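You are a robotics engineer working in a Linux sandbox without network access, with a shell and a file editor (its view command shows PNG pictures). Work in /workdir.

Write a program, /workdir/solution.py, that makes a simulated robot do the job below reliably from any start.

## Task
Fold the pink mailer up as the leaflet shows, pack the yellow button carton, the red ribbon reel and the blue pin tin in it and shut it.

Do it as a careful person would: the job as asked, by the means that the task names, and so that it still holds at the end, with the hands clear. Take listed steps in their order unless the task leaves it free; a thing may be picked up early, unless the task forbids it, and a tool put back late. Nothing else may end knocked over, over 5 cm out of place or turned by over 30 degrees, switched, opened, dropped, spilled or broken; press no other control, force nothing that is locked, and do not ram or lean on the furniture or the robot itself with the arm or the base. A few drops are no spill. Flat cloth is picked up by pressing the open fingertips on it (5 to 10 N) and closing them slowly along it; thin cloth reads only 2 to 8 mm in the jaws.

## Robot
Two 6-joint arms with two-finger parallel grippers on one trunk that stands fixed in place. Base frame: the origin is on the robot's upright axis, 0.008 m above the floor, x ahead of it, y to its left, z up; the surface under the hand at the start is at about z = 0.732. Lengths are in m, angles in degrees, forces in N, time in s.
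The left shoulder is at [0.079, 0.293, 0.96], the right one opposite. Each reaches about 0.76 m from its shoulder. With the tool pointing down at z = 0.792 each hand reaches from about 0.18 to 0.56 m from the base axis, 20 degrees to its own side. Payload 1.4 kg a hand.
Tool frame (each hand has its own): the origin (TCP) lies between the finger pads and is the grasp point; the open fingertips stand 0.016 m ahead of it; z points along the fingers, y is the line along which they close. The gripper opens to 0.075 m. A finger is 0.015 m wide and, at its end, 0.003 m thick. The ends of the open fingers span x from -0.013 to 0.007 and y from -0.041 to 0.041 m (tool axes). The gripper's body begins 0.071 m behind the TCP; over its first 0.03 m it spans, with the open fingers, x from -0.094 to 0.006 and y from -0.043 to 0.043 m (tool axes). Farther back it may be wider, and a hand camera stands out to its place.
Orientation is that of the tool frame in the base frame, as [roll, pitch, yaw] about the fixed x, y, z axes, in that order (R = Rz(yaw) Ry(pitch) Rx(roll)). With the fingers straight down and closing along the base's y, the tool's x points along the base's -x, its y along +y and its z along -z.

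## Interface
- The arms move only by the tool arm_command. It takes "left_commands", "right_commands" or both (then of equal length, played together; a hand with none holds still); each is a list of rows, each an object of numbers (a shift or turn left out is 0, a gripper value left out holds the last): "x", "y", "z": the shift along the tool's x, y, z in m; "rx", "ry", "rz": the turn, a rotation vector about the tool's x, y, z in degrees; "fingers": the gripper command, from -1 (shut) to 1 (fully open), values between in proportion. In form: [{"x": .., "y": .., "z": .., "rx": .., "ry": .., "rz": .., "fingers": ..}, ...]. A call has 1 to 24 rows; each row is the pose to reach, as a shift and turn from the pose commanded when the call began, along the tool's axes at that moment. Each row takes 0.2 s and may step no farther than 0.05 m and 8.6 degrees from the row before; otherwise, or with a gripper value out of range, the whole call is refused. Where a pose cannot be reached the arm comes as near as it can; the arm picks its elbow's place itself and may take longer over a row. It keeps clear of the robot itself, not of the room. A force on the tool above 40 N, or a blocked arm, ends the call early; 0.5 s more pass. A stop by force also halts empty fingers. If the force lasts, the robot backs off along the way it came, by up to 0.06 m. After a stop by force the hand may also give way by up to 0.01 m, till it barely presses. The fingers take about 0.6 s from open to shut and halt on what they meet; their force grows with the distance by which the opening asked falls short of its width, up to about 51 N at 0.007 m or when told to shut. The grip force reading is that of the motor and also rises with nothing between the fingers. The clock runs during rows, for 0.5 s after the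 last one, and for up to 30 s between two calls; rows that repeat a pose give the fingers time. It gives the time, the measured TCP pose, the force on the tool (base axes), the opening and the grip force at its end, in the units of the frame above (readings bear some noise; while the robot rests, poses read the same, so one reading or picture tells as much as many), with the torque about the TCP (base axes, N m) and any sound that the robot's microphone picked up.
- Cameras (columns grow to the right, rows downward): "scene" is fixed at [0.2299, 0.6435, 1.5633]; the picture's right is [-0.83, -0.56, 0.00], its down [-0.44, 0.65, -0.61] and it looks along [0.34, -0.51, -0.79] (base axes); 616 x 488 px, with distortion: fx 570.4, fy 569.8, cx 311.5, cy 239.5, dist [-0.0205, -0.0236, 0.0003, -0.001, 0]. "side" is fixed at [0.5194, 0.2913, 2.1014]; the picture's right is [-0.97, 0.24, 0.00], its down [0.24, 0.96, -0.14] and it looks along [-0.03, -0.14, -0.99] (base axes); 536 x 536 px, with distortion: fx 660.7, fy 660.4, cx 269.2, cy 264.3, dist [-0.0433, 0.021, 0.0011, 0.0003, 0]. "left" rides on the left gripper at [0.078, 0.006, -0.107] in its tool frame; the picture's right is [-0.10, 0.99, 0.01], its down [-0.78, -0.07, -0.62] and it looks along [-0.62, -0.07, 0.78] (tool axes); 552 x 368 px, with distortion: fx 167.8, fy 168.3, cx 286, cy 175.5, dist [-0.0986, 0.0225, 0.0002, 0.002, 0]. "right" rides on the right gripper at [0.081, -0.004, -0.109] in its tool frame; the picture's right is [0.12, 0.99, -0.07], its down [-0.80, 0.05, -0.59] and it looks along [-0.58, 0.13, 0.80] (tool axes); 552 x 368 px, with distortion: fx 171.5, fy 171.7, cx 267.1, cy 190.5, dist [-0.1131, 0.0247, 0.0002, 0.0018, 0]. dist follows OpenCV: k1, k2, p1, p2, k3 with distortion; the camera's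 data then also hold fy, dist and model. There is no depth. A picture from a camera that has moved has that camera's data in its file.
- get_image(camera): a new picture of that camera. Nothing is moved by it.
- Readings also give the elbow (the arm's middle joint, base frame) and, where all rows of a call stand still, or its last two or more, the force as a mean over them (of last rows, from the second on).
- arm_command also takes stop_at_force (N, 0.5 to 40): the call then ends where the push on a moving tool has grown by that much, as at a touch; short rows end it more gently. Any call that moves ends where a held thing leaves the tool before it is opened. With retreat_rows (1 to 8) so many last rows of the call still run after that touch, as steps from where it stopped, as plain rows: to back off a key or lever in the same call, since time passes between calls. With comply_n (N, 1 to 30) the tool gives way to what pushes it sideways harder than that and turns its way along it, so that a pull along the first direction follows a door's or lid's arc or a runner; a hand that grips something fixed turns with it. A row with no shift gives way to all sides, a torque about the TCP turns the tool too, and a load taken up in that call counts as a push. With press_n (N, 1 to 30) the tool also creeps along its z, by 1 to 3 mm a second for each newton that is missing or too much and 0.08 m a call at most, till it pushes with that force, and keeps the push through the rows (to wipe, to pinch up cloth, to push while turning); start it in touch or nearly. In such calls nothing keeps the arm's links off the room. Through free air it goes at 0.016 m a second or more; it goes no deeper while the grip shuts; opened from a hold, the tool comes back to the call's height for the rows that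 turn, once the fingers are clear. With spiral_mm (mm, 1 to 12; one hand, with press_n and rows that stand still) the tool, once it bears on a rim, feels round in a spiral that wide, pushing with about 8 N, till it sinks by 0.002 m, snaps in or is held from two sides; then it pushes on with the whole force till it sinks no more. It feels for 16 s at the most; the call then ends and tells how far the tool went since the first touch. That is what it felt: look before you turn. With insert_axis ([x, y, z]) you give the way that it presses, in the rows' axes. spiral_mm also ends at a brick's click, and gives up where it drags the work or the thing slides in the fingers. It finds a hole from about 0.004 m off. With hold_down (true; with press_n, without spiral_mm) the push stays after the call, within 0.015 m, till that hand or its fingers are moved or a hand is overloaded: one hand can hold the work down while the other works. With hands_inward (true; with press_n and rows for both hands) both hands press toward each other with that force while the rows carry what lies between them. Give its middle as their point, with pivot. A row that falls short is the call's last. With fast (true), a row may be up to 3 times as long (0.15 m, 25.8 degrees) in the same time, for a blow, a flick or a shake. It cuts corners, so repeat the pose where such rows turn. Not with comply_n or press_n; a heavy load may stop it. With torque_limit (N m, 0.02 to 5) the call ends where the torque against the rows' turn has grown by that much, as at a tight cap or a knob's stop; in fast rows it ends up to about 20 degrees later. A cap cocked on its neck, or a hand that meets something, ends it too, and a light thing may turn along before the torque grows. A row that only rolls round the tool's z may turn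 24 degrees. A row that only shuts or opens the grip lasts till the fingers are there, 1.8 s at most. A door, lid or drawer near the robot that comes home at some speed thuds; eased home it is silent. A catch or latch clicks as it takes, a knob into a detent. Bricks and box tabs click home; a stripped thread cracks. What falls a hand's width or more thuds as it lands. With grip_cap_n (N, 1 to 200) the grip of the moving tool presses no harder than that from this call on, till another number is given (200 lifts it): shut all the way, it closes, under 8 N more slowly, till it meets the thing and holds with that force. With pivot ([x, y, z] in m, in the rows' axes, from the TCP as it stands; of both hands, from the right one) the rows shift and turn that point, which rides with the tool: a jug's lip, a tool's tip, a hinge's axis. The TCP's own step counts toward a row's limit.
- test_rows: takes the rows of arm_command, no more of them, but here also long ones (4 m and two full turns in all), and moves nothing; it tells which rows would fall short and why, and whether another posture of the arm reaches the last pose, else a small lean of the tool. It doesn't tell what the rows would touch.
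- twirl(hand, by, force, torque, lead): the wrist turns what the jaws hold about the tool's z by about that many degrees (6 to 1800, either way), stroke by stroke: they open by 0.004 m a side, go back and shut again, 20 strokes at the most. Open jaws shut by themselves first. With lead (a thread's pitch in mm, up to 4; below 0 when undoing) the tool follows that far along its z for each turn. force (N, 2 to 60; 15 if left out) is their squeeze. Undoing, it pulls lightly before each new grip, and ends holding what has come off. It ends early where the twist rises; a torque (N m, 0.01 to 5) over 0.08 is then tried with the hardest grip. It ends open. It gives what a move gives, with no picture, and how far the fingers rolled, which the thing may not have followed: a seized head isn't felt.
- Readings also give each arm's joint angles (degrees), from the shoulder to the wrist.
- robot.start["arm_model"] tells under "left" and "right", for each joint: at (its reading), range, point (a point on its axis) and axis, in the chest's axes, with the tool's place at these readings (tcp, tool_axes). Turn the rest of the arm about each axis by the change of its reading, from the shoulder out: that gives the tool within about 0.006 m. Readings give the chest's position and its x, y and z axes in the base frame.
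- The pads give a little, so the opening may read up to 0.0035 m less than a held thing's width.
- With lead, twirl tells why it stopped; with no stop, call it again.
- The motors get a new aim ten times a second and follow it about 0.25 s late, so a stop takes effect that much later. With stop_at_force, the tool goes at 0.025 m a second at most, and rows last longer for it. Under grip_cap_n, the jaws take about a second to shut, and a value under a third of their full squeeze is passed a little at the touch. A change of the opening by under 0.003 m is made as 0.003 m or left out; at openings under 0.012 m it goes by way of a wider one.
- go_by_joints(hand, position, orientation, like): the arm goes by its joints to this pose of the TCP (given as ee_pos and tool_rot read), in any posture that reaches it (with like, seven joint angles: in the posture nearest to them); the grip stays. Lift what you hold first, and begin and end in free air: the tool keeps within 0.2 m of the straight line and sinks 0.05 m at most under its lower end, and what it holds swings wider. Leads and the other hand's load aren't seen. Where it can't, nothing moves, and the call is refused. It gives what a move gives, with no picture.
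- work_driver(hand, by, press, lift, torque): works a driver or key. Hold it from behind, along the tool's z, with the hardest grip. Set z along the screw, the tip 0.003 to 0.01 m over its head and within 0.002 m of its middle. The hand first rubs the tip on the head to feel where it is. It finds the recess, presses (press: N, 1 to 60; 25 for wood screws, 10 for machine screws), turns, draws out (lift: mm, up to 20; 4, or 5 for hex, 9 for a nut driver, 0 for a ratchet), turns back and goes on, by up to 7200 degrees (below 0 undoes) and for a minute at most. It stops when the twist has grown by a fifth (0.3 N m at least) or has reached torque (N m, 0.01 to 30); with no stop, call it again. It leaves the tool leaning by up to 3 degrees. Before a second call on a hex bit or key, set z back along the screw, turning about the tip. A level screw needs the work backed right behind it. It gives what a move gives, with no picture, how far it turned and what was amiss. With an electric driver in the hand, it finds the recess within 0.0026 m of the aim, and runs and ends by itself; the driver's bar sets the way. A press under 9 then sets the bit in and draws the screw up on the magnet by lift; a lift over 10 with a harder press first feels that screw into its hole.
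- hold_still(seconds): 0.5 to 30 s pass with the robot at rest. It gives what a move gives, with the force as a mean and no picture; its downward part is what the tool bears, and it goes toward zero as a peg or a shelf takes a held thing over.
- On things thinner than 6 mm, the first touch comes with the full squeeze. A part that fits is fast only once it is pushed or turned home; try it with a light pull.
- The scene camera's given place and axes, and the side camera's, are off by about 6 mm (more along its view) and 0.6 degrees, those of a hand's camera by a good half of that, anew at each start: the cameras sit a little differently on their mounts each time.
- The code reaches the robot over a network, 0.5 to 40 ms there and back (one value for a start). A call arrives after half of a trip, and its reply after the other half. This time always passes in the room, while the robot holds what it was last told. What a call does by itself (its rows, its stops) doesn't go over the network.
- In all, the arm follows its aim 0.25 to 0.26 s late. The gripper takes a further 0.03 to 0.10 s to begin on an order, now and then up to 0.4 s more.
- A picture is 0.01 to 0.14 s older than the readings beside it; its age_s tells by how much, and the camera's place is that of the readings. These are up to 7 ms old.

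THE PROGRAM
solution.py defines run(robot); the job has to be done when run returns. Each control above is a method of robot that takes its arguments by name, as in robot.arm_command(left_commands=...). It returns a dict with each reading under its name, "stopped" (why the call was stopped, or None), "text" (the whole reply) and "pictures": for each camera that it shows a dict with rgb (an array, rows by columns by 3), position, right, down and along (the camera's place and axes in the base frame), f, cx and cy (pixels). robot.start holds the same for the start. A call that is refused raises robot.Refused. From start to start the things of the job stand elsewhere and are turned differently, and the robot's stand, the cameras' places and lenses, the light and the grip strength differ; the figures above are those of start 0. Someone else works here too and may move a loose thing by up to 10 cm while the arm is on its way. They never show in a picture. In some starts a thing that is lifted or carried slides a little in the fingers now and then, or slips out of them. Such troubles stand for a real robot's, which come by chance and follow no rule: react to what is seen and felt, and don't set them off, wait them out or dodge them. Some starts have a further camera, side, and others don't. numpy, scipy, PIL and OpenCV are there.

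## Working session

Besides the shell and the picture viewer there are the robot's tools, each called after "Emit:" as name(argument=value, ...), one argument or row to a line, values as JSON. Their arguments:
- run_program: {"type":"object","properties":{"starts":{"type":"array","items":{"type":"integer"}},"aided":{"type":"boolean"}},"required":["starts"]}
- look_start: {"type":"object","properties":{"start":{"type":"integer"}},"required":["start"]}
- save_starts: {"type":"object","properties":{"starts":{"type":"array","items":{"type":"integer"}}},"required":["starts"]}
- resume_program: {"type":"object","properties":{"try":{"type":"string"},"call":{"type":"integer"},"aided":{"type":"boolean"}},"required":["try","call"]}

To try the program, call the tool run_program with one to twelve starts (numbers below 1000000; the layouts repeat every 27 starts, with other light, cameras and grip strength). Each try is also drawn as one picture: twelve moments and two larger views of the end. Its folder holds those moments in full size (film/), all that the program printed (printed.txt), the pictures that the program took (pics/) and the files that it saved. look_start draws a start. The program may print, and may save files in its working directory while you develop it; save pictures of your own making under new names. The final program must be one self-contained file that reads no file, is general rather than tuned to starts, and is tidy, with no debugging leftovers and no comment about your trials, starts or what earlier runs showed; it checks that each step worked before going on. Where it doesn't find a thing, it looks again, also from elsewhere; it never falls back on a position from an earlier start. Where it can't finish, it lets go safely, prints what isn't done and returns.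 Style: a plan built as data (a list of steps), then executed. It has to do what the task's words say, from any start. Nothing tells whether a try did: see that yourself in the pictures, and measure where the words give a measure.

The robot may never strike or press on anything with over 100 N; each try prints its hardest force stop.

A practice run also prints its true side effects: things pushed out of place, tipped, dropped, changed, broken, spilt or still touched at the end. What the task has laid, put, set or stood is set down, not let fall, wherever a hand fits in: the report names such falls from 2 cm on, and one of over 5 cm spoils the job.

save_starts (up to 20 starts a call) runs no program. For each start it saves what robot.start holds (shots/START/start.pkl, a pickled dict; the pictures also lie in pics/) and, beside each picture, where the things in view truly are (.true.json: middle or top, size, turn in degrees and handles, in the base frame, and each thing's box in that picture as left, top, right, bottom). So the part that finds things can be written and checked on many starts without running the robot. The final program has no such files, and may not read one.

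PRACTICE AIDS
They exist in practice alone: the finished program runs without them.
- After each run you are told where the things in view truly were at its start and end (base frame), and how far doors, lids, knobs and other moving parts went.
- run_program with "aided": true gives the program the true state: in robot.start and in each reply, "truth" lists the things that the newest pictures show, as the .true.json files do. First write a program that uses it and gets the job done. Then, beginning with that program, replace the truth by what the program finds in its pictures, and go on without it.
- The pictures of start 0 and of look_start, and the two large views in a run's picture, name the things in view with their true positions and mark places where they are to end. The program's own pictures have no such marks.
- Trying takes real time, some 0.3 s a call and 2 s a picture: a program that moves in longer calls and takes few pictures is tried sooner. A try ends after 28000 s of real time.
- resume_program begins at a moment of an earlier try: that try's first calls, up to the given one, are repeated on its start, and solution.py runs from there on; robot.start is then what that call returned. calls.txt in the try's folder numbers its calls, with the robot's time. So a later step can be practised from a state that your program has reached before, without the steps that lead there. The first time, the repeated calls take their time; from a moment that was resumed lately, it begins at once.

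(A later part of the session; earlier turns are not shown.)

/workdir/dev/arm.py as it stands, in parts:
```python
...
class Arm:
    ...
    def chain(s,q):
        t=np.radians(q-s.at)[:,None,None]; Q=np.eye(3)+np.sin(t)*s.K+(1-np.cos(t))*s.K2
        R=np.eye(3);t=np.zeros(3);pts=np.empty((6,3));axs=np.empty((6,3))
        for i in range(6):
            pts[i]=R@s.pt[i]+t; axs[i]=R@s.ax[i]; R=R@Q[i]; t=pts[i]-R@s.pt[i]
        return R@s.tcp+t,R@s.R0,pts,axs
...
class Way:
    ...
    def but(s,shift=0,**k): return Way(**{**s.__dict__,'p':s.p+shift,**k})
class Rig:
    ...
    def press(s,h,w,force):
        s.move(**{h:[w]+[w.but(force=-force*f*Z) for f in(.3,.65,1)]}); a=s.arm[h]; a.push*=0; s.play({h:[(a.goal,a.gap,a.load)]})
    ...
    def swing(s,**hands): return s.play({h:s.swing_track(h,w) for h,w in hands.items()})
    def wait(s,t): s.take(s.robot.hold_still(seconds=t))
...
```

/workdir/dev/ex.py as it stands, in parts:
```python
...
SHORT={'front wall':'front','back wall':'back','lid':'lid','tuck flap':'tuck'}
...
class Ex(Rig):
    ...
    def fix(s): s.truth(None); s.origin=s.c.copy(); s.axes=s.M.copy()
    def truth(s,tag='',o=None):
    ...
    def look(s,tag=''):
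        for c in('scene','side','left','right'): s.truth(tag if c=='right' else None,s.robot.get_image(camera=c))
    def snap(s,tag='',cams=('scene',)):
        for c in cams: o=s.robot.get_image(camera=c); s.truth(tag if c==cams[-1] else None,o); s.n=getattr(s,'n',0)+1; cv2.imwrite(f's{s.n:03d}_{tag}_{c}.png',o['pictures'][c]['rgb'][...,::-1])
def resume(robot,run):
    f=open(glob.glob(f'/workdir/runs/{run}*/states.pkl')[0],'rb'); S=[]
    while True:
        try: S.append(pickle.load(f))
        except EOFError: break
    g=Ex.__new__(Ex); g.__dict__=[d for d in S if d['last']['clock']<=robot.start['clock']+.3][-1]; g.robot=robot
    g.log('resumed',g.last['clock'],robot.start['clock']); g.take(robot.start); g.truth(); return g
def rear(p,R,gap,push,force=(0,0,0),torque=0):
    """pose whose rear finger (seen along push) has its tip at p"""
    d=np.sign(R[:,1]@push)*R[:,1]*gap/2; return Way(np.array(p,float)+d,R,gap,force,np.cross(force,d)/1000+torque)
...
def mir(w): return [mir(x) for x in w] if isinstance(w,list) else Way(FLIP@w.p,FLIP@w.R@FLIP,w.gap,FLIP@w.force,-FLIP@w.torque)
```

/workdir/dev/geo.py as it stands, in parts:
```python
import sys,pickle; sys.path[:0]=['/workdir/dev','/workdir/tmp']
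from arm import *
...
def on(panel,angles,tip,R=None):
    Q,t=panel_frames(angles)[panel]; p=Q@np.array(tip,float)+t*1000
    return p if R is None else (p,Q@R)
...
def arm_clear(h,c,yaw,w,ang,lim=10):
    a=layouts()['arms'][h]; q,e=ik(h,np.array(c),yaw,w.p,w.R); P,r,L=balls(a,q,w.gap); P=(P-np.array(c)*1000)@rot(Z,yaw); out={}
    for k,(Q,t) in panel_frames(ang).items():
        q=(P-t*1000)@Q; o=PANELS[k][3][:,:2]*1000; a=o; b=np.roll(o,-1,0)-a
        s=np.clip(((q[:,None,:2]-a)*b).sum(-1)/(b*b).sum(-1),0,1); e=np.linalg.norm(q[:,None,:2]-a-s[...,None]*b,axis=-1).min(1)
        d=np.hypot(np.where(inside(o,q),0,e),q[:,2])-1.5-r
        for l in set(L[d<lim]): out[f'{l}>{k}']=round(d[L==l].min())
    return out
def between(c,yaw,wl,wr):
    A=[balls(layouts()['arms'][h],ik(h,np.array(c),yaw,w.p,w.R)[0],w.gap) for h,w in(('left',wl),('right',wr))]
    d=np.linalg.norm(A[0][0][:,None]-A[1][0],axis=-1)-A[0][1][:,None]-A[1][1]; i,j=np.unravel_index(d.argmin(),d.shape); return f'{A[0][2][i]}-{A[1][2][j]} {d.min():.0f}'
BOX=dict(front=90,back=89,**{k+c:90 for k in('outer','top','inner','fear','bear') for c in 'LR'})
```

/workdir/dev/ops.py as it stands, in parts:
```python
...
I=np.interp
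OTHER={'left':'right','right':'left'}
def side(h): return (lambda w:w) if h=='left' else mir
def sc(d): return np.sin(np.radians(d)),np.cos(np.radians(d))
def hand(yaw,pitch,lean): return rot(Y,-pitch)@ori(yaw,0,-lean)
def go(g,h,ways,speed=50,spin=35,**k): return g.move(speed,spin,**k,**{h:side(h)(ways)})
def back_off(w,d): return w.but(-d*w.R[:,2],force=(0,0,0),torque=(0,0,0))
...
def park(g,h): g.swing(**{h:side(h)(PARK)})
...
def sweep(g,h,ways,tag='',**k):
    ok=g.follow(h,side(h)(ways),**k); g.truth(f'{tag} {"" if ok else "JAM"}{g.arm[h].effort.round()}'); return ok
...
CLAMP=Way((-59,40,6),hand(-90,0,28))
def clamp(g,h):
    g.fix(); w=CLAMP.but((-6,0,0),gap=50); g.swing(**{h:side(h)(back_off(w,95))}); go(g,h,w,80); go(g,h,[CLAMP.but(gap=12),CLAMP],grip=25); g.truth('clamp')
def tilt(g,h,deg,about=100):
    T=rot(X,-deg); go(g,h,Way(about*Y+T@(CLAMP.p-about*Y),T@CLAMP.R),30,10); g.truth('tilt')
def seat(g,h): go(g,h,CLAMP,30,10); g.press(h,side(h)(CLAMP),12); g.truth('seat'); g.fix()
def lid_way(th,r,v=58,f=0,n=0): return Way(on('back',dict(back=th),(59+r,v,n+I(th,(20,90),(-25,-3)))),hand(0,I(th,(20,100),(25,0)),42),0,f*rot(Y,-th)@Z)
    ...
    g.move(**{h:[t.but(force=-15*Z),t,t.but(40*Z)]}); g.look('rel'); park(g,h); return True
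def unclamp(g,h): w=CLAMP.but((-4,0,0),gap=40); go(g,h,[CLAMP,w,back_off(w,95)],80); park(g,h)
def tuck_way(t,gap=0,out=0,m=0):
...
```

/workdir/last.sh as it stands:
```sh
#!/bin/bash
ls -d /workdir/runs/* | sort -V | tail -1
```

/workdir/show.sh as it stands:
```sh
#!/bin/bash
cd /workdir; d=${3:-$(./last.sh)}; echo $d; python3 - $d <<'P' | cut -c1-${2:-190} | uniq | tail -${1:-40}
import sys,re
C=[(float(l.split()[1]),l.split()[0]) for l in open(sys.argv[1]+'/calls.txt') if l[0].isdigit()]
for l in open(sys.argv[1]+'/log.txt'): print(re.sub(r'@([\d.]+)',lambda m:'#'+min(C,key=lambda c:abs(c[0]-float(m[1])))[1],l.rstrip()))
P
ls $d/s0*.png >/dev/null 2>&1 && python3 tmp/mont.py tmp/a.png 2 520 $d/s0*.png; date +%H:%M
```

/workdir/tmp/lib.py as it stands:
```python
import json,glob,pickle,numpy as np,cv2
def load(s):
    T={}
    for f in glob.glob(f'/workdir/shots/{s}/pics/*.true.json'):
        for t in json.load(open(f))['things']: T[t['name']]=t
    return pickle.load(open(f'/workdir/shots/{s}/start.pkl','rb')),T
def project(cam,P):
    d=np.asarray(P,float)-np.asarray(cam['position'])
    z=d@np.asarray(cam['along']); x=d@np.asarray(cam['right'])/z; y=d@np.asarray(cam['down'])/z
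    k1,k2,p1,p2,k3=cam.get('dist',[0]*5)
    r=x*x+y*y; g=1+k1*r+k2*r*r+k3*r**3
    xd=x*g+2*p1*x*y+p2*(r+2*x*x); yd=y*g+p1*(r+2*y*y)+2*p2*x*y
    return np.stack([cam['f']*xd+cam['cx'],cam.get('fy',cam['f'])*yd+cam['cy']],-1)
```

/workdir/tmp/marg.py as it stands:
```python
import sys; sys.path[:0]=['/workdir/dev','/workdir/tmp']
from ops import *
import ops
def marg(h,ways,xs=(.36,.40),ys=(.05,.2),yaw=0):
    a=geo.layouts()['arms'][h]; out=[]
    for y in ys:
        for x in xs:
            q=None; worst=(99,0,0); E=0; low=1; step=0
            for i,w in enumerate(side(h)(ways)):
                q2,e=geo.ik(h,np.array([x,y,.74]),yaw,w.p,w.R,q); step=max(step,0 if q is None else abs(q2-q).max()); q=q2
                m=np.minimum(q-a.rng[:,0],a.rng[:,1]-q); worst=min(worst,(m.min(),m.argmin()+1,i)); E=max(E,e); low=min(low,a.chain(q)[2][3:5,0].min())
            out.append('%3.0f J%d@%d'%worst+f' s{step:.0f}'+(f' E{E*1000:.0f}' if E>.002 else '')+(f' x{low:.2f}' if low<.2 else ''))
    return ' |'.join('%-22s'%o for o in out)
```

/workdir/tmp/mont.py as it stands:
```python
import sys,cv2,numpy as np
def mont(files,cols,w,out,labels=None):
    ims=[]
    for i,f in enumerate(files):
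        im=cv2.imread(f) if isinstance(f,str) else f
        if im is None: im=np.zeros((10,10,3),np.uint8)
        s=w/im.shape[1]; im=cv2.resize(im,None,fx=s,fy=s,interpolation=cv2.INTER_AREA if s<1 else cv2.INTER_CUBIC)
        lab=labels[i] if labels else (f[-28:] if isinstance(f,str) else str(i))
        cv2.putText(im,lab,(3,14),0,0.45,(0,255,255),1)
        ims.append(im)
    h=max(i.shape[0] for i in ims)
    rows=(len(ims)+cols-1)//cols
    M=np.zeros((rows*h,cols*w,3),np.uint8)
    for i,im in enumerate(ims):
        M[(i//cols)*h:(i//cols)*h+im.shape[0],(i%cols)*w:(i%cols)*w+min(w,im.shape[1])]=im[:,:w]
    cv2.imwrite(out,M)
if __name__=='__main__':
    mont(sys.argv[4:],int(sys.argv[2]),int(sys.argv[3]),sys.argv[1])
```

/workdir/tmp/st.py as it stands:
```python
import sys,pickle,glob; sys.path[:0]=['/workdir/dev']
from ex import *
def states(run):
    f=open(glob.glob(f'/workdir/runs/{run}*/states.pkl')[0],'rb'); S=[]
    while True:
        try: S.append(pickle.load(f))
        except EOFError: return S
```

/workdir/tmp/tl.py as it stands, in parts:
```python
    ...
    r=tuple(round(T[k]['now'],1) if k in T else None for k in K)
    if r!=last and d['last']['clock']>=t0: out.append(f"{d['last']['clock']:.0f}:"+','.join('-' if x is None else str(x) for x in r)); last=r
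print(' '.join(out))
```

```bash
cd /workdir && python3 - <<'P'
s=open('dev/ops.py').read()
i=s.index('def unclamp'); 
s=s[:i]+'''def unclamp(g,h): w=g.C.but((-4,0,0),gap=40); go(g,h,[g.C,w,back_off(w,95)],80); park(g,h)
def tuck_way(l,t,gap=0,out=0,m=0):
    return back_off(Way(on('tuck',dict(back=89,lid=l,tuck=t),(250,45,0)),hand(-90,l+t,56),gap,torque=-m*Y),out)
def tuck(g,h,top=108,back=-28):
    g.fix(); g.swing(**{h:side(h)(tuck_way(0,0,45,75))}); go(g,h,tuck_way(0,0,45),80); go(g,h,[tuck_way(0,0,12),tuck_way(0,0)],grip=35); g.truth('tuck')
    for ks in((.2,.4,.6),(.8,1)): go(g,h,[tuck_way(back*k,top*k,m=.2) for k in ks],spin=45); g.truth('rolled')
    g.wait(5)
    go(g,h,[tuck_way(*k) for k in((-16,86),(-6,68))]+[tuck_way(-6,66,24),tuck_way(-6,66,24,75)],80,50); g.look('rel')
def wing_way(e,f=0):
    sn,cs=sc(e); d=np.array([-sn,cs,0]); n=np.array([-cs,-sn,0])
    return Way(np.array([I(e,(0,90,150),(62,65,71)),82,130])+36*d-3.5*n,hand(I(e,(0,120),(55,70)),I(e,(0,70,150),(-15,10,35)),52),0,f*n)
def wing(g,h,top=154):
    w=wing_way(0).but((20,0,0)); g.swing(**{h:side(h)(w.but((0,45,20)))}); go(g,h,w,90)
    sweep(g,h,[wing_way(e,2) for e in(0,20,40)],'wing40') and sweep(g,h,[wing_way(e,2.5) for e in(60,80,100)],100) and sweep(g,h,[wing_way(e,2.5) for e in(120,138,top)],top,tol=3)
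    g.wait(5)
    go(g,h,[wing_way(e) for e in(135,115,95,80)]+[wing_way(80).but((0,60,10))],70); g.look('rel'); park(g,h)
def corner(l,t,d): return on('tuck' if d>0 else 'lid',dict(back=89,lid=l+1,tuck=t),(236.8+d,5,-1.5))
CS,CT,CL=34,116,45
CG=np.linalg.norm(corner(0,CT,CS)-corner(0,CT,-CS))
def CA(l,k,gap,f=0): return rear(corner(l,k,CS),hand(-90,max(-8,l-90+CT/2),CL),gap,X,-f*Z)
def CB(l,pitch,gap,f): return rear(corner(l,CT,-CS),hand(-90,pitch,CL),gap,-X,-f*Z)
def close(g,h):
    A,B,t,gap=CA,CB,CT,CG; l0,t0=g.ang['lid'],g.ang['tuck']
    g.fix(); g.swing(**{h:side(h)(A(l0,t0,60).but((0,90,35)))}); go(g,h,[A(l0,t0,60).but(30*Z),A(l0,t0,60).but(8*Z)],80)
    for l,k,gp in((l0,t0+8,55),(2,85,50),(9,100,48),(18,t,45),(22,t,gap)): sweep(g,h,[A(l,k,gp,3)],(l,k),grip=20)
    for l in(34,46,58,70): go(g,h,[A(l-6,t,gap,2.5),A(l,t,gap,2)]); g.truth(l)
    g.snap('in',('scene',OTHER[h]))
    go(g,h,[B(72,30,55,3),B(76,20,70,3)]); g.truth('open'); go(g,h,[B(84,15,70,4),B(91,15,70,8)]); g.truth('down'); g.wait(4)
    go(g,h,[B(90,15,70,0),B(90,15,70,0).but(60*Z)]); g.truth('rel'); park(g,h); g.look('end'); g.snap('end',('scene',h))
def shift(g,h,x,y,yaw):
    g.origin[:2]=x,y; g.axes=rot(Z,yaw); go(g,h,g.C.but(Z),40,15); g.truth('shift')
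HIGH=Way((-59,35,24),hand(-90,0,44))
'''
s=s.replace('''def clamp(g,h):
    g.fix(); w=CLAMP''','''def clamp(g,h,CLAMP=CLAMP):
    g.C=CLAMP; g.fix(); w=CLAMP''').replace("def seat(g,h): go(g,h,CLAMP,30,10); g.press(h,side(h)(CLAMP),12)","def seat(g,h): go(g,h,g.C,30,10); g.press(h,side(h)(g.C),12)")
open('dev/ops.py','w').write(s)
P
cat > solution.py <<'P'
import sys; sys.path[:0]=['/workdir/dev']
from ops import *
def run(robot):
    g=resume(robot,'080'); g.look()
    if g.ang['outerL']<85 or g.ang['outerR']<85: return
    clamp(g,'left',HIGH); shift(g,'left',.38,.02,0); seat(g,'left'); tuck(g,'right'); g.fix(); wing(g,'right'); unclamp(g,'left')
    clamp(g,'right',HIGH); seat(g,'right'); wing(g,'left'); unclamp(g,'right'); g.look(); close(g,'right')
P
python3 tmp/dry.py 080 324
```

```text
dry ok
```

Emit:
resume_program(
  try="080_start7",
  call=324,
  aided=true,
)

```text
start 7: the program ran to its end; ended at 547 s after 129 calls; force stops 0; side effects: none; picture: runs/082_start7/film.png
truly, at the start (base frame, m): pink mailer middle [0.348, 0.094, 0.741], turned -79.0 degrees; yellow button carton middle [0.457, -0.227, 0.757], turned 136.0 degrees; pink mailer inside top [0.352, 0.095, 0.742], turned -79.0 degrees; red ribbon reel middle [0.307, -0.225, 0.758], turned 7.0 degrees; blue pin tin middle [0.376, -0.238, 0.756], turned 52.0 degrees; pink mailer front wall middle [0.259, 0.077, 0.741], turned to 0.0 degrees (shut 90.0, open 0.0); pink mailer right front ear middle [0.283, -0.037, 0.741], turned to -0.0 degrees (shut 90.0, open 0.0); notions board middle [0.373, -0.232, 0.744], turned -87.0 degrees; pink mailer right outer wall middle [0.372, -0.028, 0.741], turned to -0.0 degrees (shut 90.0, open 0.0); pink mailer right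 wall top middle [0.379, -0.063, 0.741], turned to 0.0 degrees (shut 90.0, open 0.0); pink mailer right inner wall middle [0.385, -0.096, 0.741], turned to 0.0 degrees (shut 90.0, open 0.0); pink mailer left front ear middle [0.237, 0.191, 0.741], turned to -0.0 degrees (shut 90.0, open 0.0); pink mailer back wall middle [0.437, 0.112, 0.741], turned to -0.0 degrees (shut 90.0, open 0.0); pink mailer left outer wall middle [0.323, 0.217, 0.741], turned to -0.0 degrees (shut 90.0, open 0.0); pink mailer right back ear middle [0.458, -0.002, 0.741], turned to 0.0 degrees (shut 90.0, open 0.0); pink mailer left wall top middle [0.316, 0.251, 0.741], turned to 0.0 degrees (shut 90.0, open 0.0)
truly, at the end (base frame, m): pink mailer middle [0.228, 0.064, 0.741], turned -92.0 degrees; yellow button carton middle [0.457, -0.227, 0.757], turned 136.0 degrees; red ribbon reel middle [0.307, -0.225, 0.758], turned 7.0 degrees; blue pin tin middle [0.376, -0.238, 0.756], turned 52.0 degrees; pink mailer left lid wing middle [0.253, 0.146, 0.855], turned to 85.6 degrees (shut 90.0, open 0.0); notions board middle [0.373, -0.232, 0.744], turned -87.0 degrees; pink mailer left wall top middle [0.231, 0.154, 0.804], turned to 90.3 degrees (shut 90.0, open 0.0); pink mailer left outer wall middle [0.231, 0.157, 0.773], turned to 89.6 degrees (shut 90.0, open 0.0); pink mailer lid middle [0.273, 0.062, 0.86], turned to 12.0 degrees (shut 90.0, open 0.0); pink mailer left inner wall middle [0.231, 0.15, 0.773], turned to 89.1 degrees (shut 90.0, open 0.0); pink mailer right lid wing middle [0.247, -0.02, 0.855], turned to 88.3 degrees (shut 90.0, open 0.0); pink mailer tuck flap middle [0.233, 0.063, 0.925], turned to 57.4 degrees (shut 90.0, open 0.0); pink mailer back wall middle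 [0.286, 0.061, 0.773], turned to 91.1 degrees (shut 90.0, open 0.0); pink mailer right wall top middle [0.225, -0.027, 0.804], turned to 89.2 degrees (shut 90.0, open 0.0); pink mailer right outer wall middle [0.225, -0.03, 0.773], turned to 89.6 degrees (shut 90.0, open 0.0); pink mailer right inner wall middle [0.225, -0.023, 0.773], turned to 90.2 degrees (shut 90.0, open 0.0)
truly, parts that move: pink mailer front wall turns from 90 (shut) to 0 (open) degrees: 0 at the start, 0 to 91.2 on the way, 90.3 at the end; pink mailer right front ear turns from 90 (shut) to 0 (open) degrees: -0 at the start, -0 to -0 on the way, -0 at the end; pink mailer right outer wall turns from 90 (shut) to 0 (open) degrees: -0 at the start, -0 to 89.6 on the way, 89.6 at the end; pink mailer right wall top turns from 90 (shut) to 0 (open) degrees: 0 at the start, 0 to 89.3 on the way, 89.2 at the end; pink mailer right inner wall turns from 90 (shut) to 0 (open) degrees: 0 at the start, 0 to 90.2 on the way, 90.2 at the end; pink mailer left front ear turns from 90 (shut) to 0 (open) degrees: -0 at the start, -0 to 89.5 on the way, 89.5 at the end; pink mailer back wall turns from 90 (shut) to 0 (open) degrees: -0 at the start, -0 to 91.2 on the way, 91.1 at the end; pink mailer left outer wall turns from 90 (shut) to 0 (open) degrees: -0 at the start, -0 to 89.6 on the way, 89.6 at the end
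```

```bash
cd /workdir && ./show.sh 45
```

```text
/workdir/runs/082_start7
resumed 400.7 400.8
 #322 c 6,4,0 11,0  | l 1,191,132 e1,1,2 F0,0,-2 g1
clamp #331 c 0,0,0 11,0 back=89 | l -58,35,23 e1,0,-1 F-1,0,0 g2
shift #332 c -2,2,0 1,0  | l -61,37,23 e-2,2,-2 F-2,2,3 g2
seat #335 c -2,2,0 1,0  | l -61,39,22 e-2,4,-2 F-2,1,15 g2
tuck #338 c 0,0,0 1,0  | r 60,-44,186 e-3,1,-5 F0,-1,3 g2
rolled #339 c 1,1,0 2,0 back=86 lid=-9 tuck=58 | r 81,-43,181 e-5,2,-0 F-2,-1,5 g2
rolled #340 c 3,2,0 3,0 back=85 lid=-16 tuck=101 | r 99,-41,169 e-4,4,3 F-2,-1,4 g2
rel #342 c 3,2,0 2,0 back=89 lid=-4 tuck=58 | r 29,-108,206 e2,-0,2 F3,1,-0 g24
wing40 [-3.  0.  0.] #356 c -2,-2,1 1,1 back=91 lid=-1 wingR=12 | r 47,-113,130 e4,-1,-0 F5,-3,-0 g0
100 [ 0. -0.  0.] #365 c -1,0,0 2,0 lid=-5 tuck=46 wingR=102 | r 27,-76,133 e-3,3,3 F3,-2,-1 g0
154 [ 3.  1. -1.] #371 c 0,0,0 2,0 lid=-11 wingR=150 | r 53,-50,132 e1,1,2 F-5,-2,2 g0
rel #373 c 0,0,0 2,0 back=89 lid=-5 wingR=89 | r 30,-153,139 e-0,-1,-1 F-4,1,1 g0
clamp #383 c 0,0,0 1,0  | r -59,-35,23 e-0,-0,-1 F-4,-1,1 g2
seat #386 c 0,0,0 1,0  | r -61,-37,20 e-2,-2,-4 F-0,1,11 g2
wing40 [-0.  0. -1.] #393 c -1,1,1 2,1 back=91 lid=1 wingL=18 | l 46,113,130 e3,1,0 F5,2,-0 g0
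100 [2. 3. 0.] #400 c -1,1,0 2,0 lid=-5 wingL=108 | l 27,75,130 e-3,-4,-0 F3,2,-1 g0
154 [-0. -2. -1.] #405 c 0,0,0 1,0 back=88 lid=-10 wingL=146 | l 53,53,129 e1,2,-1 F-4,3,1 g0
rel #407 c 0,0,0 1,0 lid=-5 wingL=86 | l 32,153,140 e2,1,-0 F-2,-2,0 g0
 #414 c -0,-3,0 2,0  | r -0,-190,129 e-0,0,-1 F0,0,-3 g0
(-5.2, 54.4) [ 0. -0. -0.] #423 c -4,0,0 2,0 back=90 lid=-2 tuck=57 | r 73,-9,195 e0,-4,-2 F5,1,1 g54
(2, 85) [-0.  0. -3.] #427 c -4,0,0 2,0 lid=11 | r 48,-4,180 e1,1,2 F6,0,3 g51
(9, 100) [ 1. -1. -6.] #431 c -4,0,0 2,0 lid=23 | r 29,-2,168 e-4,3,5 F0,-0,2 g48
(18, 116) [ 1. -0. -0.] #435 c -55,3,0 -11,0 lid=9 | r 21,-7,138 e-1,-2,-8 F4,1,1 g45
(22, 116) [ 1.  0. -1.] #436 c -55,3,0 -11,0  | r 12,-7,139 e-1,-2,-4 F4,2,-0 g39
34 #437 c -70,1,0 -14,0 lid=12 | r -6,-11,122 e-3,-6,-8 F3,2,0 g39
46 #438 c -111,11,0 -21,0 lid=11 | r -28,-13,100 e-12,-8,-16 F1,3,-1 g39
58 #439 c -115,12,0 -21,0 lid=24 | r -31,-8,91 e-7,-3,-8 F2,2,0 g39
70 #440 c -152,45,2 0,5  | r -38,-12,65 e-7,-7,-15 F2,-1,3 g39
in #440 c -152,45,2 0,5  | r -38,-12,65 e-7,-7,-15 F2,-1,3 g39
open #443 c -143,43,10 -1,15 lid=13 | r -43,-14,69 e7,-9,-3 F2,-0,-0 g69
down #444 c -148,41,2 -4,4 lid=21 | r -43,-26,42 e11,-21,-13 F7,-0,3 g69
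rel #446 c -150,43,0 -2,1 lid=12 | r -50,-8,117 e4,-3,2 F-0,0,-3 g70
end #447 c -150,44,0 -2,0  | r -1,-191,127 e-1,-1,-3 F0,0,-2 g37
14:33
```

```bash
cd /workdir && python3 - <<'P'
s=open('dev/ops.py').read()
i=s.index('def tuck_way'); j=s.index('def wing_way')
s=s[:i]+'''def tuck_way(l,t,gap=0,out=0,m=0,f=0,n=0):
    return back_off(Way(on('tuck',dict(back=89,lid=l,tuck=t),(256,55,-n)),hand(-90,l+t,56),gap,-f*Z,-m*Y),out)
def tuck(g,h,top=90,back=-10):
    l0=g.ang['lid']; g.fix(); g.swing(**{h:side(h)(tuck_way(l0,0,40,75))}); go(g,h,tuck_way(l0,0,40),80); go(g,h,[tuck_way(l0,0,12),tuck_way(l0,0)],grip=35); g.truth('tuck')
    for ks in((0,.2,.4,.6),(.8,1)): go(g,h,[tuck_way(l0+(back-l0)*min(1,2*k),top*k,m=.2*(k>0),f=6) for k in ks],spin=45); g.truth('rolled')
'''+s[j:]
i=s.index('def corner'); j=s.index('def shift')
s=s[:i]+'''def corner(l,t,d): return on('tuck' if d>0 else 'lid',dict(back=89,lid=l+1,tuck=t),(236.8+d,5,-1.5))
CS,CT,CL=34,116,45
CG=np.linalg.norm(corner(0,CT,CS)-corner(0,CT,-CS))
def CA(l,k,gap,f=0): return rear(corner(l,k,CS),hand(-90,max(-8,l-90+CT/2),CL),gap,X,-f*Z)
def CB(l,pitch,gap,f): return rear(corner(l,CT,-CS),hand(-90,pitch,CL),gap,-X,-f*Z)
STOP=Way((64,5,35),hand(8,0,58))
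def close(g,h):
    A,B,t,gap=CA,CB,CT,CG; o=OTHER[h]; l0,t0=-11,90; frame=g.origin.copy(),g.axes.copy()
    g.swing(**{h:side(h)(A(l0,t0,60).but((0,90,35)))}); go(g,h,[A(l0,t0,60).but(30*Z),A(l0,t0,60).but(8*Z)],80); go(g,h,A(l0,t0+4,50,3)); g.truth('on')
    go(g,o,[tuck_way(-10,90),tuck_way(-10,90,14,n=4),tuck_way(-10,90,14,n=4),tuck_way(-10,90,14,70,n=4)],80); g.truth('handed')
    for l,k,gp in((0,100,48),): sweep(g,h,[A(l,k,gp,3)],(l,k),grip=20)
    g.swing(**{o:side(o)(STOP.but((25,150,60)))}); go(g,o,[STOP.but((25,60,10)),STOP.but((12,0,0)),STOP],90); g.truth('stop')
    for l,k,gp in((9,108,48),(18,t,45),(22,t,gap)): sweep(g,h,[A(l,k,gp,3)],(l,k),grip=20)
    for l in(34,46,58,70): go(g,h,[A(l-6,t,gap,2.5),A(l,t,gap,2)]); g.truth(l)
    g.snap('in',('scene',o))
    go(g,h,[B(72,30,55,3),B(76,20,70,3)]); g.truth('open'); go(g,h,[B(84,15,70,4),B(91,15,70,8)]); g.truth('down'); g.wait(4)
    go(g,h,[B(90,15,70,0),B(90,15,70,0).but(60*Z)]); g.truth('rel'); park(g,h); g.look('end'); g.snap('end',('scene',h))
'''+s[j:]
open('dev/ops.py','w').write(s)
P
cat > solution.py <<'P'
import sys; sys.path[:0]=['/workdir/dev']
from ops import *
def run(robot):
    g=resume(robot,'080'); g.look()
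    if g.ang['outerL']<85 or g.ang['outerR']<85: return
    clamp(g,'left'); shift(g,'left',.38,.02,0); seat(g,'left'); wing(g,'right'); unclamp(g,'left')
    clamp(g,'right'); seat(g,'right'); wing(g,'left'); unclamp(g,'right'); g.look('ready'); tuck(g,'left'); close(g,'right')
P
python3 tmp/dry.py 080 324; cat > tmp/t1.py <<'P'
from marg import *
from geo import BOX,arm_clear,between
c=(.38,.02,.74)
for l,t in((-11,90),(0,100),(22,116),(46,116),(70,116)):
    ang={**BOX,'lid':l+1,'tuck':t,'wingL':88,'wingR':88}; w=mir(CA(l,t,50 if t<110 else CG))
    print(l,arm_clear('right',c,0,w,ang,10),between(c,0,STOP,w),arm_clear('left',c,0,STOP,ang,10))
print(arm_clear('left',c,0,tuck_way(-10,90,3),{**BOX,'lid':-10,'tuck':90,'wingL':88},10),between(c,0,tuck_way(-10,90,3),mir(CA(-11,90,60))))
print(marg('left',[STOP,STOP.but((25,150,60))],(.38,),(.02,)),marg('left',[tuck_way(-10,90)],(.38,),(.02,)))
P
cd tmp; python3 t1.py
```

```text
near limit left [ 15.  14. 169. -82.  58. -88.] [0.2 0.3] [ 25. 113. 190.]
dry ok
-11 {'f+>tuck': -1} body-f- 88 {'f->back': -1, 'f+>back': -1, 'body>back': 4, 'f->lid': -1, 'f+>lid': 0, 'body>lid': 1, 'f+>bearL': 5, 'body>bearL': 3, 'f+>outerL': 6, 'body>outerL': 0, 'f+>topL': 3, 'body>topL': 2, 'f+>innerL': 3, 'body>innerL': 2, 'f->wingL': 2, 'f+>wingL': 2, 'body>wingL': -1}
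0 {'f+>tuck': -1} body-f- 78 {'f->back': -1, 'f+>back': -1, 'body>back': 4, 'f->lid': -1, 'f+>lid': 0, 'body>lid': -1, 'f+>bearL': 5, 'body>bearL': 3, 'f+>outerL': 6, 'body>outerL': 0, 'f+>topL': 3, 'body>topL': 2, 'f+>innerL': 3, 'body>innerL': 2, 'f->wingL': 2, 'f+>wingL': 1, 'body>wingL': -1}
22 {'f->lid': 0, 'f+>tuck': -1} body-f- 70 {'f->back': -1, 'f+>back': -1, 'body>back': 4, 'f->lid': -1, 'f+>lid': -1, 'body>lid': 1, 'f+>bearL': 5, 'body>bearL': 3, 'f+>outerL': 6, 'body>outerL': 0, 'f+>topL': 3, 'body>topL': 2, 'f+>innerL': 3, 'body>innerL': 2, 'f->wingL': 4, 'f+>wingL': 0, 'body>wingL': 1}
46 {'f->lid': -1, 'f+>tuck': -1} f--f- 83 {'f->back': -1, 'f+>back': -1, 'body>back': 4, 'f->lid': -1, 'f+>lid': -1, 'body>lid': 5, 'f+>bearL': 5, 'body>bearL': 3, 'f+>outerL': 6, 'body>outerL': 0, 'f+>topL': 3, 'body>topL': 2, 'f+>innerL': 3, 'body>innerL': 2, 'f+>wingL': -1, 'body>wingL': 4}
70 {'f+>front': 7, 'f->lid': -1, 'f+>tuck': -1} f--f- 85 {'f->back': -1, 'f+>back': -1, 'body>back': 4, 'f->lid': -1, 'f+>lid': -1, 'body>lid': 5, 'f+>bearL': 5, 'body>bearL': 3, 'f+>outerL': 6, 'body>outerL': 0, 'f+>topL': 3, 'body>topL': 2, 'f+>innerL': 3, 'body>innerL': 2, 'f+>wingL': -1, 'body>wingL': 5}
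{'f->tuck': 0, 'f+>tuck': 0, 'f->wingL': 4} f+-f+ 58
 30 J5@1 s48             6 J4@0 s0           
```

```bash
cd /workdir && sed -i 's/STOP=Way((64,5,35),hand(8,0,58))/STOP=Way((64,8,35),hand(0,-12,58))/' dev/ops.py && python3 tmp/dry.py 080 324; cd tmp; python3 t1.py
```

```text
near limit left [ 15.  14. 169. -82.  58. -88.] [0.2 0.3] [ 25. 113. 190.]
dry ok
-11 {'f+>tuck': -1} body-f- 90 {'f->back': 0, 'body>back': 4, 'f+>back': 0, 'f->lid': 2, 'body>lid': 3, 'f+>lid': 2, 'body>bearL': 5, 'f+>bearL': 4, 'body>outerL': 4, 'f+>outerL': 4, 'body>topL': 7, 'f+>topL': 6, 'body>innerL': 9, 'f+>innerL': 6, 'f->wingL': 2, 'body>wingL': 3, 'f+>wingL': 2}
0 {'f+>tuck': -1} body-f- 80 {'f->back': 0, 'body>back': 4, 'f+>back': 0, 'f->lid': 3, 'body>lid': 6, 'f+>lid': 3, 'body>bearL': 5, 'f+>bearL': 4, 'body>outerL': 4, 'f+>outerL': 4, 'body>topL': 7, 'f+>topL': 6, 'body>innerL': 9, 'f+>innerL': 6, 'f->wingL': 6, 'body>wingL': 6, 'f+>wingL': 4}
22 {'f->lid': 0, 'f+>tuck': -1} body-f- 78 {'f->back': 0, 'body>back': 4, 'f+>back': 0, 'f->lid': 3, 'body>lid': 9, 'f+>lid': 3, 'body>bearL': 5, 'f+>bearL': 4, 'body>outerL': 4, 'f+>outerL': 4, 'body>topL': 7, 'f+>topL': 6, 'body>innerL': 9, 'f+>innerL': 6, 'body>wingL': 9, 'f+>wingL': 5}
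46 {'f->lid': -1, 'f+>tuck': -1} f--f- 89 {'f->back': 0, 'body>back': 4, 'f+>back': 0, 'f->lid': 3, 'body>lid': 9, 'f+>lid': 3, 'body>bearL': 5, 'f+>bearL': 4, 'body>outerL': 4, 'f+>outerL': 4, 'body>topL': 7, 'f+>topL': 6, 'body>innerL': 9, 'f+>innerL': 6, 'f+>wingL': 5}
70 {'f+>front': 7, 'f->lid': -1, 'f+>tuck': -1} f--f- 90 {'f->back': 0, 'body>back': 4, 'f+>back': 0, 'f->lid': 3, 'body>lid': 9, 'f+>lid': 3, 'body>bearL': 5, 'f+>bearL': 4, 'body>outerL': 4, 'f+>outerL': 4, 'body>topL': 7, 'f+>topL': 6, 'body>innerL': 9, 'f+>innerL': 6, 'f+>wingL': 5}
{'f->tuck': 0, 'f+>tuck': 0, 'f->wingL': 4} f+-f+ 58
 13 J4@1 s49             6 J4@0 s0           
```

```bash
cd /workdir && sed -i 's/STOP=Way((64,8,35),hand(0,-12,58))/STOP=Way((64,8,35),rot(Z,-12)@hand(0,-3,58))/' dev/ops.py && python3 tmp/dry.py 080 324; cd tmp; python3 t1.py | tail -5 | cut -c1-200
```

```text
near limit left [ 15.  14. 169. -82.  58. -88.] [0.2 0.3] [ 25. 113. 190.]
dry ok
22 {'f->lid': 0, 'f+>tuck': -1} body-f- 76 {'f->back': 0, 'f+>back': 0, 'f->lid': 4, 'f+>lid': 8}
46 {'f->lid': -1, 'f+>tuck': -1} f--f- 89 {'f->back': 0, 'f+>back': 0, 'f->lid': 4, 'f+>lid': 8}
70 {'f+>front': 7, 'f->lid': -1, 'f+>tuck': -1} f--f- 90 {'f->back': 0, 'f+>back': 0, 'f->lid': 4, 'f+>lid': 8}
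{'f->tuck': 0, 'f+>tuck': 0, 'f->wingL': 4} f+-f+ 58
  6 J4@1 s39             6 J4@0 s0           
```

Emit:
resume_program(
  try="080_start7",
  call=324,
  aided=true,
)

```text
start 7: the program ran to its end; ended at 546 s after 127 calls; force stops 0; side effects: none; picture: runs/083_start7/film.png
truly, at the start (base frame, m): pink mailer middle [0.348, 0.094, 0.741], turned -79.0 degrees; yellow button carton middle [0.457, -0.227, 0.757], turned 136.0 degrees; pink mailer inside top [0.352, 0.095, 0.742], turned -79.0 degrees; red ribbon reel middle [0.307, -0.225, 0.758], turned 7.0 degrees; blue pin tin middle [0.376, -0.238, 0.756], turned 52.0 degrees; pink mailer front wall middle [0.259, 0.077, 0.741], turned to 0.0 degrees (shut 90.0, open 0.0); pink mailer right front ear middle [0.283, -0.037, 0.741], turned to -0.0 degrees (shut 90.0, open 0.0); notions board middle [0.373, -0.232, 0.744], turned -87.0 degrees; pink mailer right outer wall middle [0.372, -0.028, 0.741], turned to -0.0 degrees (shut 90.0, open 0.0); pink mailer right wall top middle [0.379, -0.063, 0.741], turned to 0.0 degrees (shut 90.0, open 0.0); pink mailer right inner wall middle [0.385, -0.096, 0.741], turned to 0.0 degrees (shut 90.0, open 0.0); pink mailer left front ear middle [0.237, 0.191, 0.741], turned to -0.0 degrees (shut 90.0, open 0.0); pink mailer back wall middle [0.437, 0.112, 0.741], turned to -0.0 degrees (shut 90.0, open 0.0); pink mailer left outer wall middle [0.323, 0.217, 0.741], turned to -0.0 degrees (shut 90.0, open 0.0); pink mailer right back ear middle [0.458, -0.002, 0.741], turned to 0.0 degrees (shut 90.0, open 0.0); pink mailer left wall top middle [0.316, 0.251, 0.741], turned to 0.0 degrees (shut 90.0, open 0.0)
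truly, at the end (base frame, m): pink mailer middle [0.53, -0.059, 0.824], turned -92.0 degrees; yellow button carton middle [0.457, -0.227, 0.757], turned 136.0 degrees; pink mailer inside top [0.526, -0.059, 0.827], turned -92.0 degrees; red ribbon reel middle [0.307, -0.225, 0.758], turned 7.0 degrees; blue pin tin middle [0.376, -0.238, 0.756], turned 52.0 degrees; pink mailer left wall top middle [0.48, 0.033, 0.79], turned to 90.2 degrees (shut 90.0, open 0.0); pink mailer left lid wing middle [0.412, 0.044, 0.792], turned to 44.2 degrees (shut 90.0, open 0.0); pink mailer left outer wall middle [0.507, 0.035, 0.807], turned to 89.6 degrees (shut 90.0, open 0.0); pink mailer left inner wall middle [0.506, 0.028, 0.807], turned to 89.1 degrees (shut 90.0, open 0.0); pink mailer lid middle [0.399, -0.054, 0.806], turned to 2.5 degrees (shut 90.0, open 0.0); pink mailer right lid wing middle [0.409, -0.137, 0.787], turned to 89.9 degrees (shut 90.0, open 0.0); pink mailer back wall middle [0.472, -0.057, 0.857], turned to 90.6 degrees (shut 90.0, open 0.0); pink mailer front wall middle [0.535, -0.059, 0.758], turned to 90.1 degrees (shut 90.0, open 0.0); pink mailer right wall top middle [0.473, -0.147, 0.79], turned to 89.1 degrees (shut 90.0, open 0.0); pink mailer right outer wall middle [0.499, -0.152, 0.807], turned to 89.6 degrees (shut 90.0, open 0.0); notions board middle [0.373, -0.232, 0.744], turned -87.0 degrees
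truly, parts that move: pink mailer front wall turns from 90 (shut) to 0 (open) degrees: 0 at the start, 0 to 91.2 on the way, 90.1 at the end; pink mailer right front ear turns from 90 (shut) to 0 (open) degrees: -0 at the start, -0 to -0 on the way, -0 at the end; pink mailer right outer wall turns from 90 (shut) to 0 (open) degrees: -0 at the start, -0 to 89.6 on the way, 89.6 at the end; pink mailer right wall top turns from 90 (shut) to 0 (open) degrees: 0 at the start, 0 to 89.3 on the way, 89.1 at the end; pink mailer right inner wall turns from 90 (shut) to 0 (open) degrees: 0 at the start, 0 to 90.3 on the way, 90.3 at the end; pink mailer left front ear turns from 90 (shut) to 0 (open) degrees: -0 at the start, -0 to -0 on the way, -0 at the end; pink mailer back wall turns from 90 (shut) to 0 (open) degrees: -0 at the start, -0 to 91.2 on the way, 90.6 at the end; pink mailer left outer wall turns from 90 (shut) to 0 (open) degrees: -0 at the start, -0 to 89.6 on the way, 89.6 at the end
```

```bash
cd /workdir && ./show.sh 45
```

```text
/workdir/runs/083_start7
resumed 400.7 400.8
 #322 c 6,4,0 11,0  | l 1,191,132 e1,1,2 F0,0,-2 g1
clamp #331 c 0,0,0 11,0 back=89 | l -58,40,6 e1,0,-0 F-1,1,0 g2
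shift #332 c -3,2,0 1,0  | l -61,43,6 e-2,3,-1 F-2,2,3 g2
seat #335 c -3,2,0 1,0  | l -62,44,4 e-3,4,-2 F-1,2,16 g2
wing40 [-1.  1. -0.] #345 c 0,0,1 1,1 back=91 lid=6 wingR=9 | r 46,-113,131 e3,-1,1 F5,-2,-1 g0
100 [ 0. -4.  2.] #354 c 2,1,0 2,0 lid=-0 wingR=104 | r 22,-75,127 e-8,4,-3 F1,0,-1 g0
154 [-5. -2.  0.] #366 c 2,1,0 2,0 back=87 lid=-8 wingR=152 | r 54,-50,133 e2,1,3 F-4,-2,1 g0
rel #368 c 2,1,0 2,0 back=89 lid=-2 wingR=90 | r 30,-153,138 e0,-1,-2 F-4,2,0 g0
clamp #378 c 0,0,0 1,0  | r -59,-41,5 e-0,-1,-1 F-3,-1,1 g2
seat #381 c 0,0,0 1,0  | r -60,-42,4 e-1,-2,-2 F1,-1,13 g2
wing40 [ 1. -0. -2.] #389 c 0,0,2 1,2 back=91 lid=7 wingL=7 | l 45,113,133 e2,1,3 F4,2,-1 g0
100 JAM[14.  5.  0.] #400 c 1,-1,0 1,0 back=87 lid=-8 wingL=76 | l 14,74,123 e-16,-5,-7 F-1,0,-2 g0
rel #402 c 3,-3,0 0,0 back=89 lid=-1 wingL=40 | l 30,153,141 e1,1,1 F-4,-2,0 g0
ready #409 c 3,-3,0 0,0  | r -0,-190,130 e-0,-0,-0 F-0,1,-2 g0
tuck #416 c -1,-1,0 0,0 lid=0 | l 62,54,192 e-4,-1,-5 F-1,1,1 g2
rolled #417 c 97,-9,16 -1,14 lid=18 tuck=10 | l 65,51,196 e-4,-4,6 F2,-0,1 g2
rolled #418 c 225,-2,57 0,71 back=91 lid=4 tuck=0 | l 57,54,162 e-6,-1,-17 F1,-1,1 g2
on #421 c 225,-1,57 0,70  | r 72,-8,169 e-1,-3,-9 F5,2,2 g51
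handed #422 c 156,29,82 -1,119  | l 24,113,189 e-1,-0,-1 F2,-1,-2 g14
(0, 100) [ 1. -2.  3.] #426 c 150,29,83 -1,122  | r 47,-8,164 e-3,-3,-6 F-1,-1,-1 g48
stop #429 c 147,-79,83 -2,123 lid=2 wingL=44 | l 61,8,33 e-3,-0,-2 F5,-1,-2 g0
(9, 108) [ 1. -0. -0.] #432 c 147,-79,83 -2,123  | r 35,-4,159 e-0,1,0 F5,1,1 g48
(18, 116) [ 1. -1.  0.] #433 c 147,-79,83 -2,123  | r 19,-4,146 e-3,1,-0 F5,2,-0 g45
(22, 116) [ 0. -1. -0.] #434 c 147,-79,83 -2,123  | r 12,-4,145 e-1,1,2 F4,3,-0 g38
34 #435 c 147,-79,83 -2,123  | r -13,-12,118 e-10,-7,-12 F3,1,0 g38
46 #436 c 147,-79,83 -2,123  | r -29,-14,98 e-14,-9,-18 F2,2,-1 g38
58 #437 c 147,-79,83 -2,123  | r -41,-14,81 e-16,-9,-18 F2,1,-1 g38
70 #438 c 147,-79,83 -2,123  | r -46,-17,55 e-16,-12,-25 F0,1,2 g38
in #438 c 147,-79,83 -2,123  | r -46,-17,55 e-16,-12,-25 F0,1,2 g38
open #441 c 147,-79,83 -2,123  | r -62,-20,56 e-12,-15,-16 F1,0,-3 g70
down #442 c 147,-79,83 -2,123 tuck=-4 | r -80,-34,21 e-26,-29,-33 F0,1,3 g70
rel #444 c 148,-79,83 -2,123 tuck=-2 | r -54,-4,118 e0,1,3 F-0,1,-2 g70
end #445 c 148,-79,83 -2,123  | r -1,-191,128 e-1,-1,-2 F-1,0,-2 g35
14:40
```

```bash
cd /workdir && cat > tmp/wt.py <<'P'
import sys; sys.path[:0]=['/workdir/dev','/workdir/tmp']
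from st import *
from ops import *
S=states(sys.argv[1]); h=sys.argv[2]; t0,t1=map(float,sys.argv[3:5]); K=sys.argv[5:]
for d in S:
    if not t0<=d['last']['clock']<=t1 or h not in d['moved']: continue
    a=d['arm'][h]; T={SHORT.get(t['name'].replace('pink mailer ','')):t for t in d['last'].get('truth',[])}
    lag=a.goal-a.q-a.cal[6:12]*a.push; p=a.tip()[0]; pts,axs=a.chain(a.q)[2:]
    J=np.c_[np.cross(axs,p-pts),.05*axs]; eff=np.linalg.lstsq(J/STIFFNESS[:,None],a.load+lag,rcond=.02)[0][:3]@d['axes']
    f=lambda v,n=0:','.join(f'{x:.{n}f}' for x in v)
    print(f"{d['last']['clock']:.0f}",f((p-d['origin'])@d['axes']*1000),'e',f((p-a.aim()[0])@d['axes']*1000),'eff',f(eff,1),*[round(T[k]['now']) if k in T else '-' for k in K])
P
grep -n "wing40\|rel" runs/083_start7/log.txt | cut -c1-40; python3 tmp/wt.py 083 left 455 480 wingL lid back; python3 tmp/wt.py 083 right 413 442 wingR lid back
```

```text
7:wing40 [-1.  1. -0.] @422.4 c 0,0,1 1,
10:rel @447.1 c 2,1,0 2,0 back=89 lid=-2
13:wing40 [ 1. -0. -2.] @473.0 c 0,0,2 1
15:rel @489.6 c 3,-3,0 0,0 back=89 lid=-
34:rel @543.2 c 148,-79,83 -2,123 tuck=-
467 85,165,149 e -1,2,-1 eff 0.0,-0.6,-0.6 0 - 89
468 84,117,130 e -2,-1,0 eff 0.9,0.5,-0.8 0 -1 89
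469 61,116,133 e -4,-2,3 eff -1.2,1.1,-1.6 1 1 90
470 61,116,132 e -4,-2,2 eff -0.7,1.7,-2.1 1 1 90
471 62,116,131 e -3,-2,1 eff -0.6,2.2,-2.5 1 1 90
472 48,115,129 e -5,-2,-1 eff 1.2,1.3,-2.2 5 5 91
472 54,115,128 e 1,-2,-2 eff -0.1,2.3,-0.3 3 3 91
473 45,113,133 e 2,1,3 eff 0.6,-0.0,-1.9 7 7 91
474 44,107,133 e 9,4,3 eff -0.9,-2.0,-1.1 11 8 91
475 43,105,133 e 9,2,3 eff -2.6,-1.6,-0.8 11 8 91
475 42,105,132 e 8,2,2 eff -3.9,-1.4,-0.7 11 8 91
476 42,104,132 e 7,1,2 eff -5.0,-1.1,-0.5 12 8 91
477 41,99,132 e 11,7,2 eff -3.3,-5.5,-2.8 19 9 91
478 40,97,131 e 10,5,1 eff -4.6,-5.6,-3.0 20 9 91
478 38,95,131 e 8,4,1 eff -5.5,-5.7,-3.4 28 9 91
479 32,92,129 e 2,0,-1 eff -6.0,-4.0,-3.2 57 9 -
415 86,-163,149 e 0,-0,-1 eff -0.0,-0.2,0.1 1 -1 90
416 83,-115,129 e -3,3,-1 eff 0.9,-1.2,0.2 1 -1 90
417 59,-115,129 e -7,3,-1 eff -0.3,-0.8,0.1 4 2 90
418 59,-116,129 e -6,2,-1 eff 0.6,-1.0,0.3 4 2 90
418 62,-117,128 e -3,1,-2 eff 0.5,-1.4,0.7 4 2 90
419 51,-116,134 e -2,1,4 eff 1.6,-0.1,-1.4 5 3 91
420 55,-116,133 e 2,1,3 eff 0.4,-1.0,-1.3 4 2 91
421 49,-114,132 e 6,-2,2 eff 0.8,1.5,-1.2 7 5 91
422 48,-113,131 e 5,-2,1 eff -0.4,1.4,-0.5 7 5 91
422 46,-113,131 e 3,-1,1 eff -1.5,0.9,-0.1 9 6 91
423 41,-106,130 e 6,-3,0 eff -1.3,3.3,-0.6 16 8 91
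424 41,-105,130 e 6,-2,-0 eff -3.0,2.6,-0.2 16 8 91
425 40,-105,130 e 6,-2,-0 eff -4.2,2.2,-0.0 17 8 91
426 40,-104,130 e 5,-1,-0 eff -5.2,1.6,0.0 17 8 91
426 32,-94,129 e 3,-2,-1 eff -1.9,4.4,-1.1 51 8 91
427 31,-85,124 e 1,-6,-6 eff -1.5,6.2,-0.0 78 7 91
428 19,-71,125 e -11,8,-5 eff -0.7,-0.5,1.0 105 0 90
429 19,-72,126 e -11,8,-4 eff -0.1,-3.1,1.3 106 0 90
430 22,-75,127 e -8,4,-3 eff 0.1,-3.8,1.9 104 0 90
431 38,-70,137 e 2,-3,7 eff -1.7,1.7,-0.6 113 -3 90
432 37,-68,134 e 2,-1,4 eff 1.6,0.8,0.0 116 -3 89
432 37,-68,133 e 2,-1,3 eff 2.4,1.0,-0.1 116 -3 89
433 37,-67,132 e 2,-0,2 eff 3.2,0.9,-0.2 118 -3 89
434 42,-59,126 e -1,-1,-4 eff 0.3,0.7,0.5 130 -6 88
435 43,-59,127 e -0,-1,-3 eff -0.7,0.7,1.3 130 -6 88
435 43,-58,127 e 0,-1,-3 eff -1.9,0.6,2.1 131 -6 88
436 44,-58,127 e 0,-1,-3 eff -3.1,0.5,2.9 131 -6 88
437 53,-50,135 e 1,1,5 eff -1.9,-0.0,-0.5 150 -8 87
438 54,-49,134 e 2,2,4 eff -3.2,-1.1,0.5 152 -8 87
438 55,-50,133 e 3,1,3 eff -4.0,-1.3,0.3 152 -8 87
439 54,-50,133 e 2,1,3 eff -4.9,-1.7,0.2 152 -8 87
```

```bash
cd /workdir && python3 - <<'P'
s=open('dev/ops.py').read()
i=s.index('def tuck_way'); j=s.index('def corner')
s=s[:i]+'''def tuck_way(l,t,gap=0,out=0,m=0,n=0):
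    return back_off(Way(on('tuck',dict(back=89,lid=l,tuck=t),(260,56,-n)),hand(-90,l+t,56),gap,torque=-m*Y),out)
def tuck(g,h,top=106,back=-26):
    l0=g.ang['lid']; g.fix(); g.swing(**{h:side(h)(tuck_way(l0,0,40,75))}); go(g,h,tuck_way(l0,0,40),80); go(g,h,[tuck_way(l0,0,12),tuck_way(l0,0)],grip=35); g.truth('tuck')
    for ks in((.2,.4,.6),(.8,1)): go(g,h,[tuck_way(back*k,top*k,m=.2) for k in ks],spin=45); g.truth('rolled')
    g.wait(12)
    go(g,h,[tuck_way(*k) for k in((-14,86),(-3,68))]+[tuck_way(-3,68,24),tuck_way(-3,68,24,75)],80,50); g.look('rel')
def wing_way(e,f=0):
    sn,cs=sc(e); d=np.array([-sn,cs,0]); n=np.array([-cs,-sn,0])
    return Way(np.array([I(e,(0,12,40,90,150),(61,51,51,60,67)),82,112])+36*d-3.5*n,hand(I(e,(0,120),(55,70)),I(e,(0,70,150),(-15,10,35)),52),0,f*n)
def wing(g,h,top=154):
    w=wing_way(0).but((20,0,0)); g.swing(**{h:side(h)(w.but((0,45,20)))}); go(g,h,w,90)
    sweep(g,h,[wing_way(0)]+[wing_way(e,3) for e in(12,26,40)],'wing40') and sweep(g,h,[wing_way(e,2.5) for e in(55,70,85,100)],100) and sweep(g,h,[wing_way(e,2.5) for e in(115,130,142,top)],top,tol=4)
    g.wait(5)
    go(g,h,[wing_way(e) for e in(135,115,95,80)]+[wing_way(80).but((0,60,10))],70); g.look('rel'); park(g,h)
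'''+s[j:]
i=s.index('def close'); j=s.index('    for l in(34,46')
s=s[:i]+'''def close(g,h):
    A,B,t,gap=CA,CB,CT,CG; o=OTHER[h]; l0,t0=g.ang['lid'],g.ang['tuck']; g.fix()
    g.swing(**{o:side(o)(STOP.but((25,130,60)))}); go(g,o,[STOP.but((25,60,10)),STOP.but((12,0,0)),STOP.but((3,0,0))],90); g.truth('stop')
    g.swing(**{h:side(h)(A(l0,t0,60).but((0,90,35)))}); go(g,h,[A(l0,t0,60).but(30*Z),A(l0,t0,60).but(8*Z)],80)
    for l,k,gp,f in((l0,t0+4,55,.5),(l0+7,t0+12,55,1),(l0+12,85,50,2),(12,100,48,3),(18,t,45,3),(22,t,gap,3)):
        sweep(g,h,[A(l,k,gp,f)],(l,k),grip=20)
        if g.ang['tuck']<k-25 and 'truth' in g.robot.start: return
'''+s[j:]
open('dev/ops.py','w').write(s)
P
cat > solution.py <<'P'
import sys; sys.path[:0]=['/workdir/dev']
from ops import *
def run(robot):
    g=resume(robot,'080'); g.look()
    if g.ang['outerL']<85 or g.ang['outerR']<85: return
    clamp(g,'left',HIGH); shift(g,'left',.38,.02,0); seat(g,'left'); wing(g,'right'); unclamp(g,'left')
    clamp(g,'right',HIGH); seat(g,'right'); wing(g,'left'); tuck(g,'left'); park(g,'left'); unclamp(g,'right'); g.look('ready'); close(g,'right')
P
python3 tmp/dry.py 080 324
```

```text
near limit left [ 19.  -4. 165. -53.  63. -78.] [0.2 0.3] [  9. 118. 205.]
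near limit left [  7. -29. 168. -24.  51. -83.] [0.2 0.2] [  0. 190. 130.]
dry ok
```

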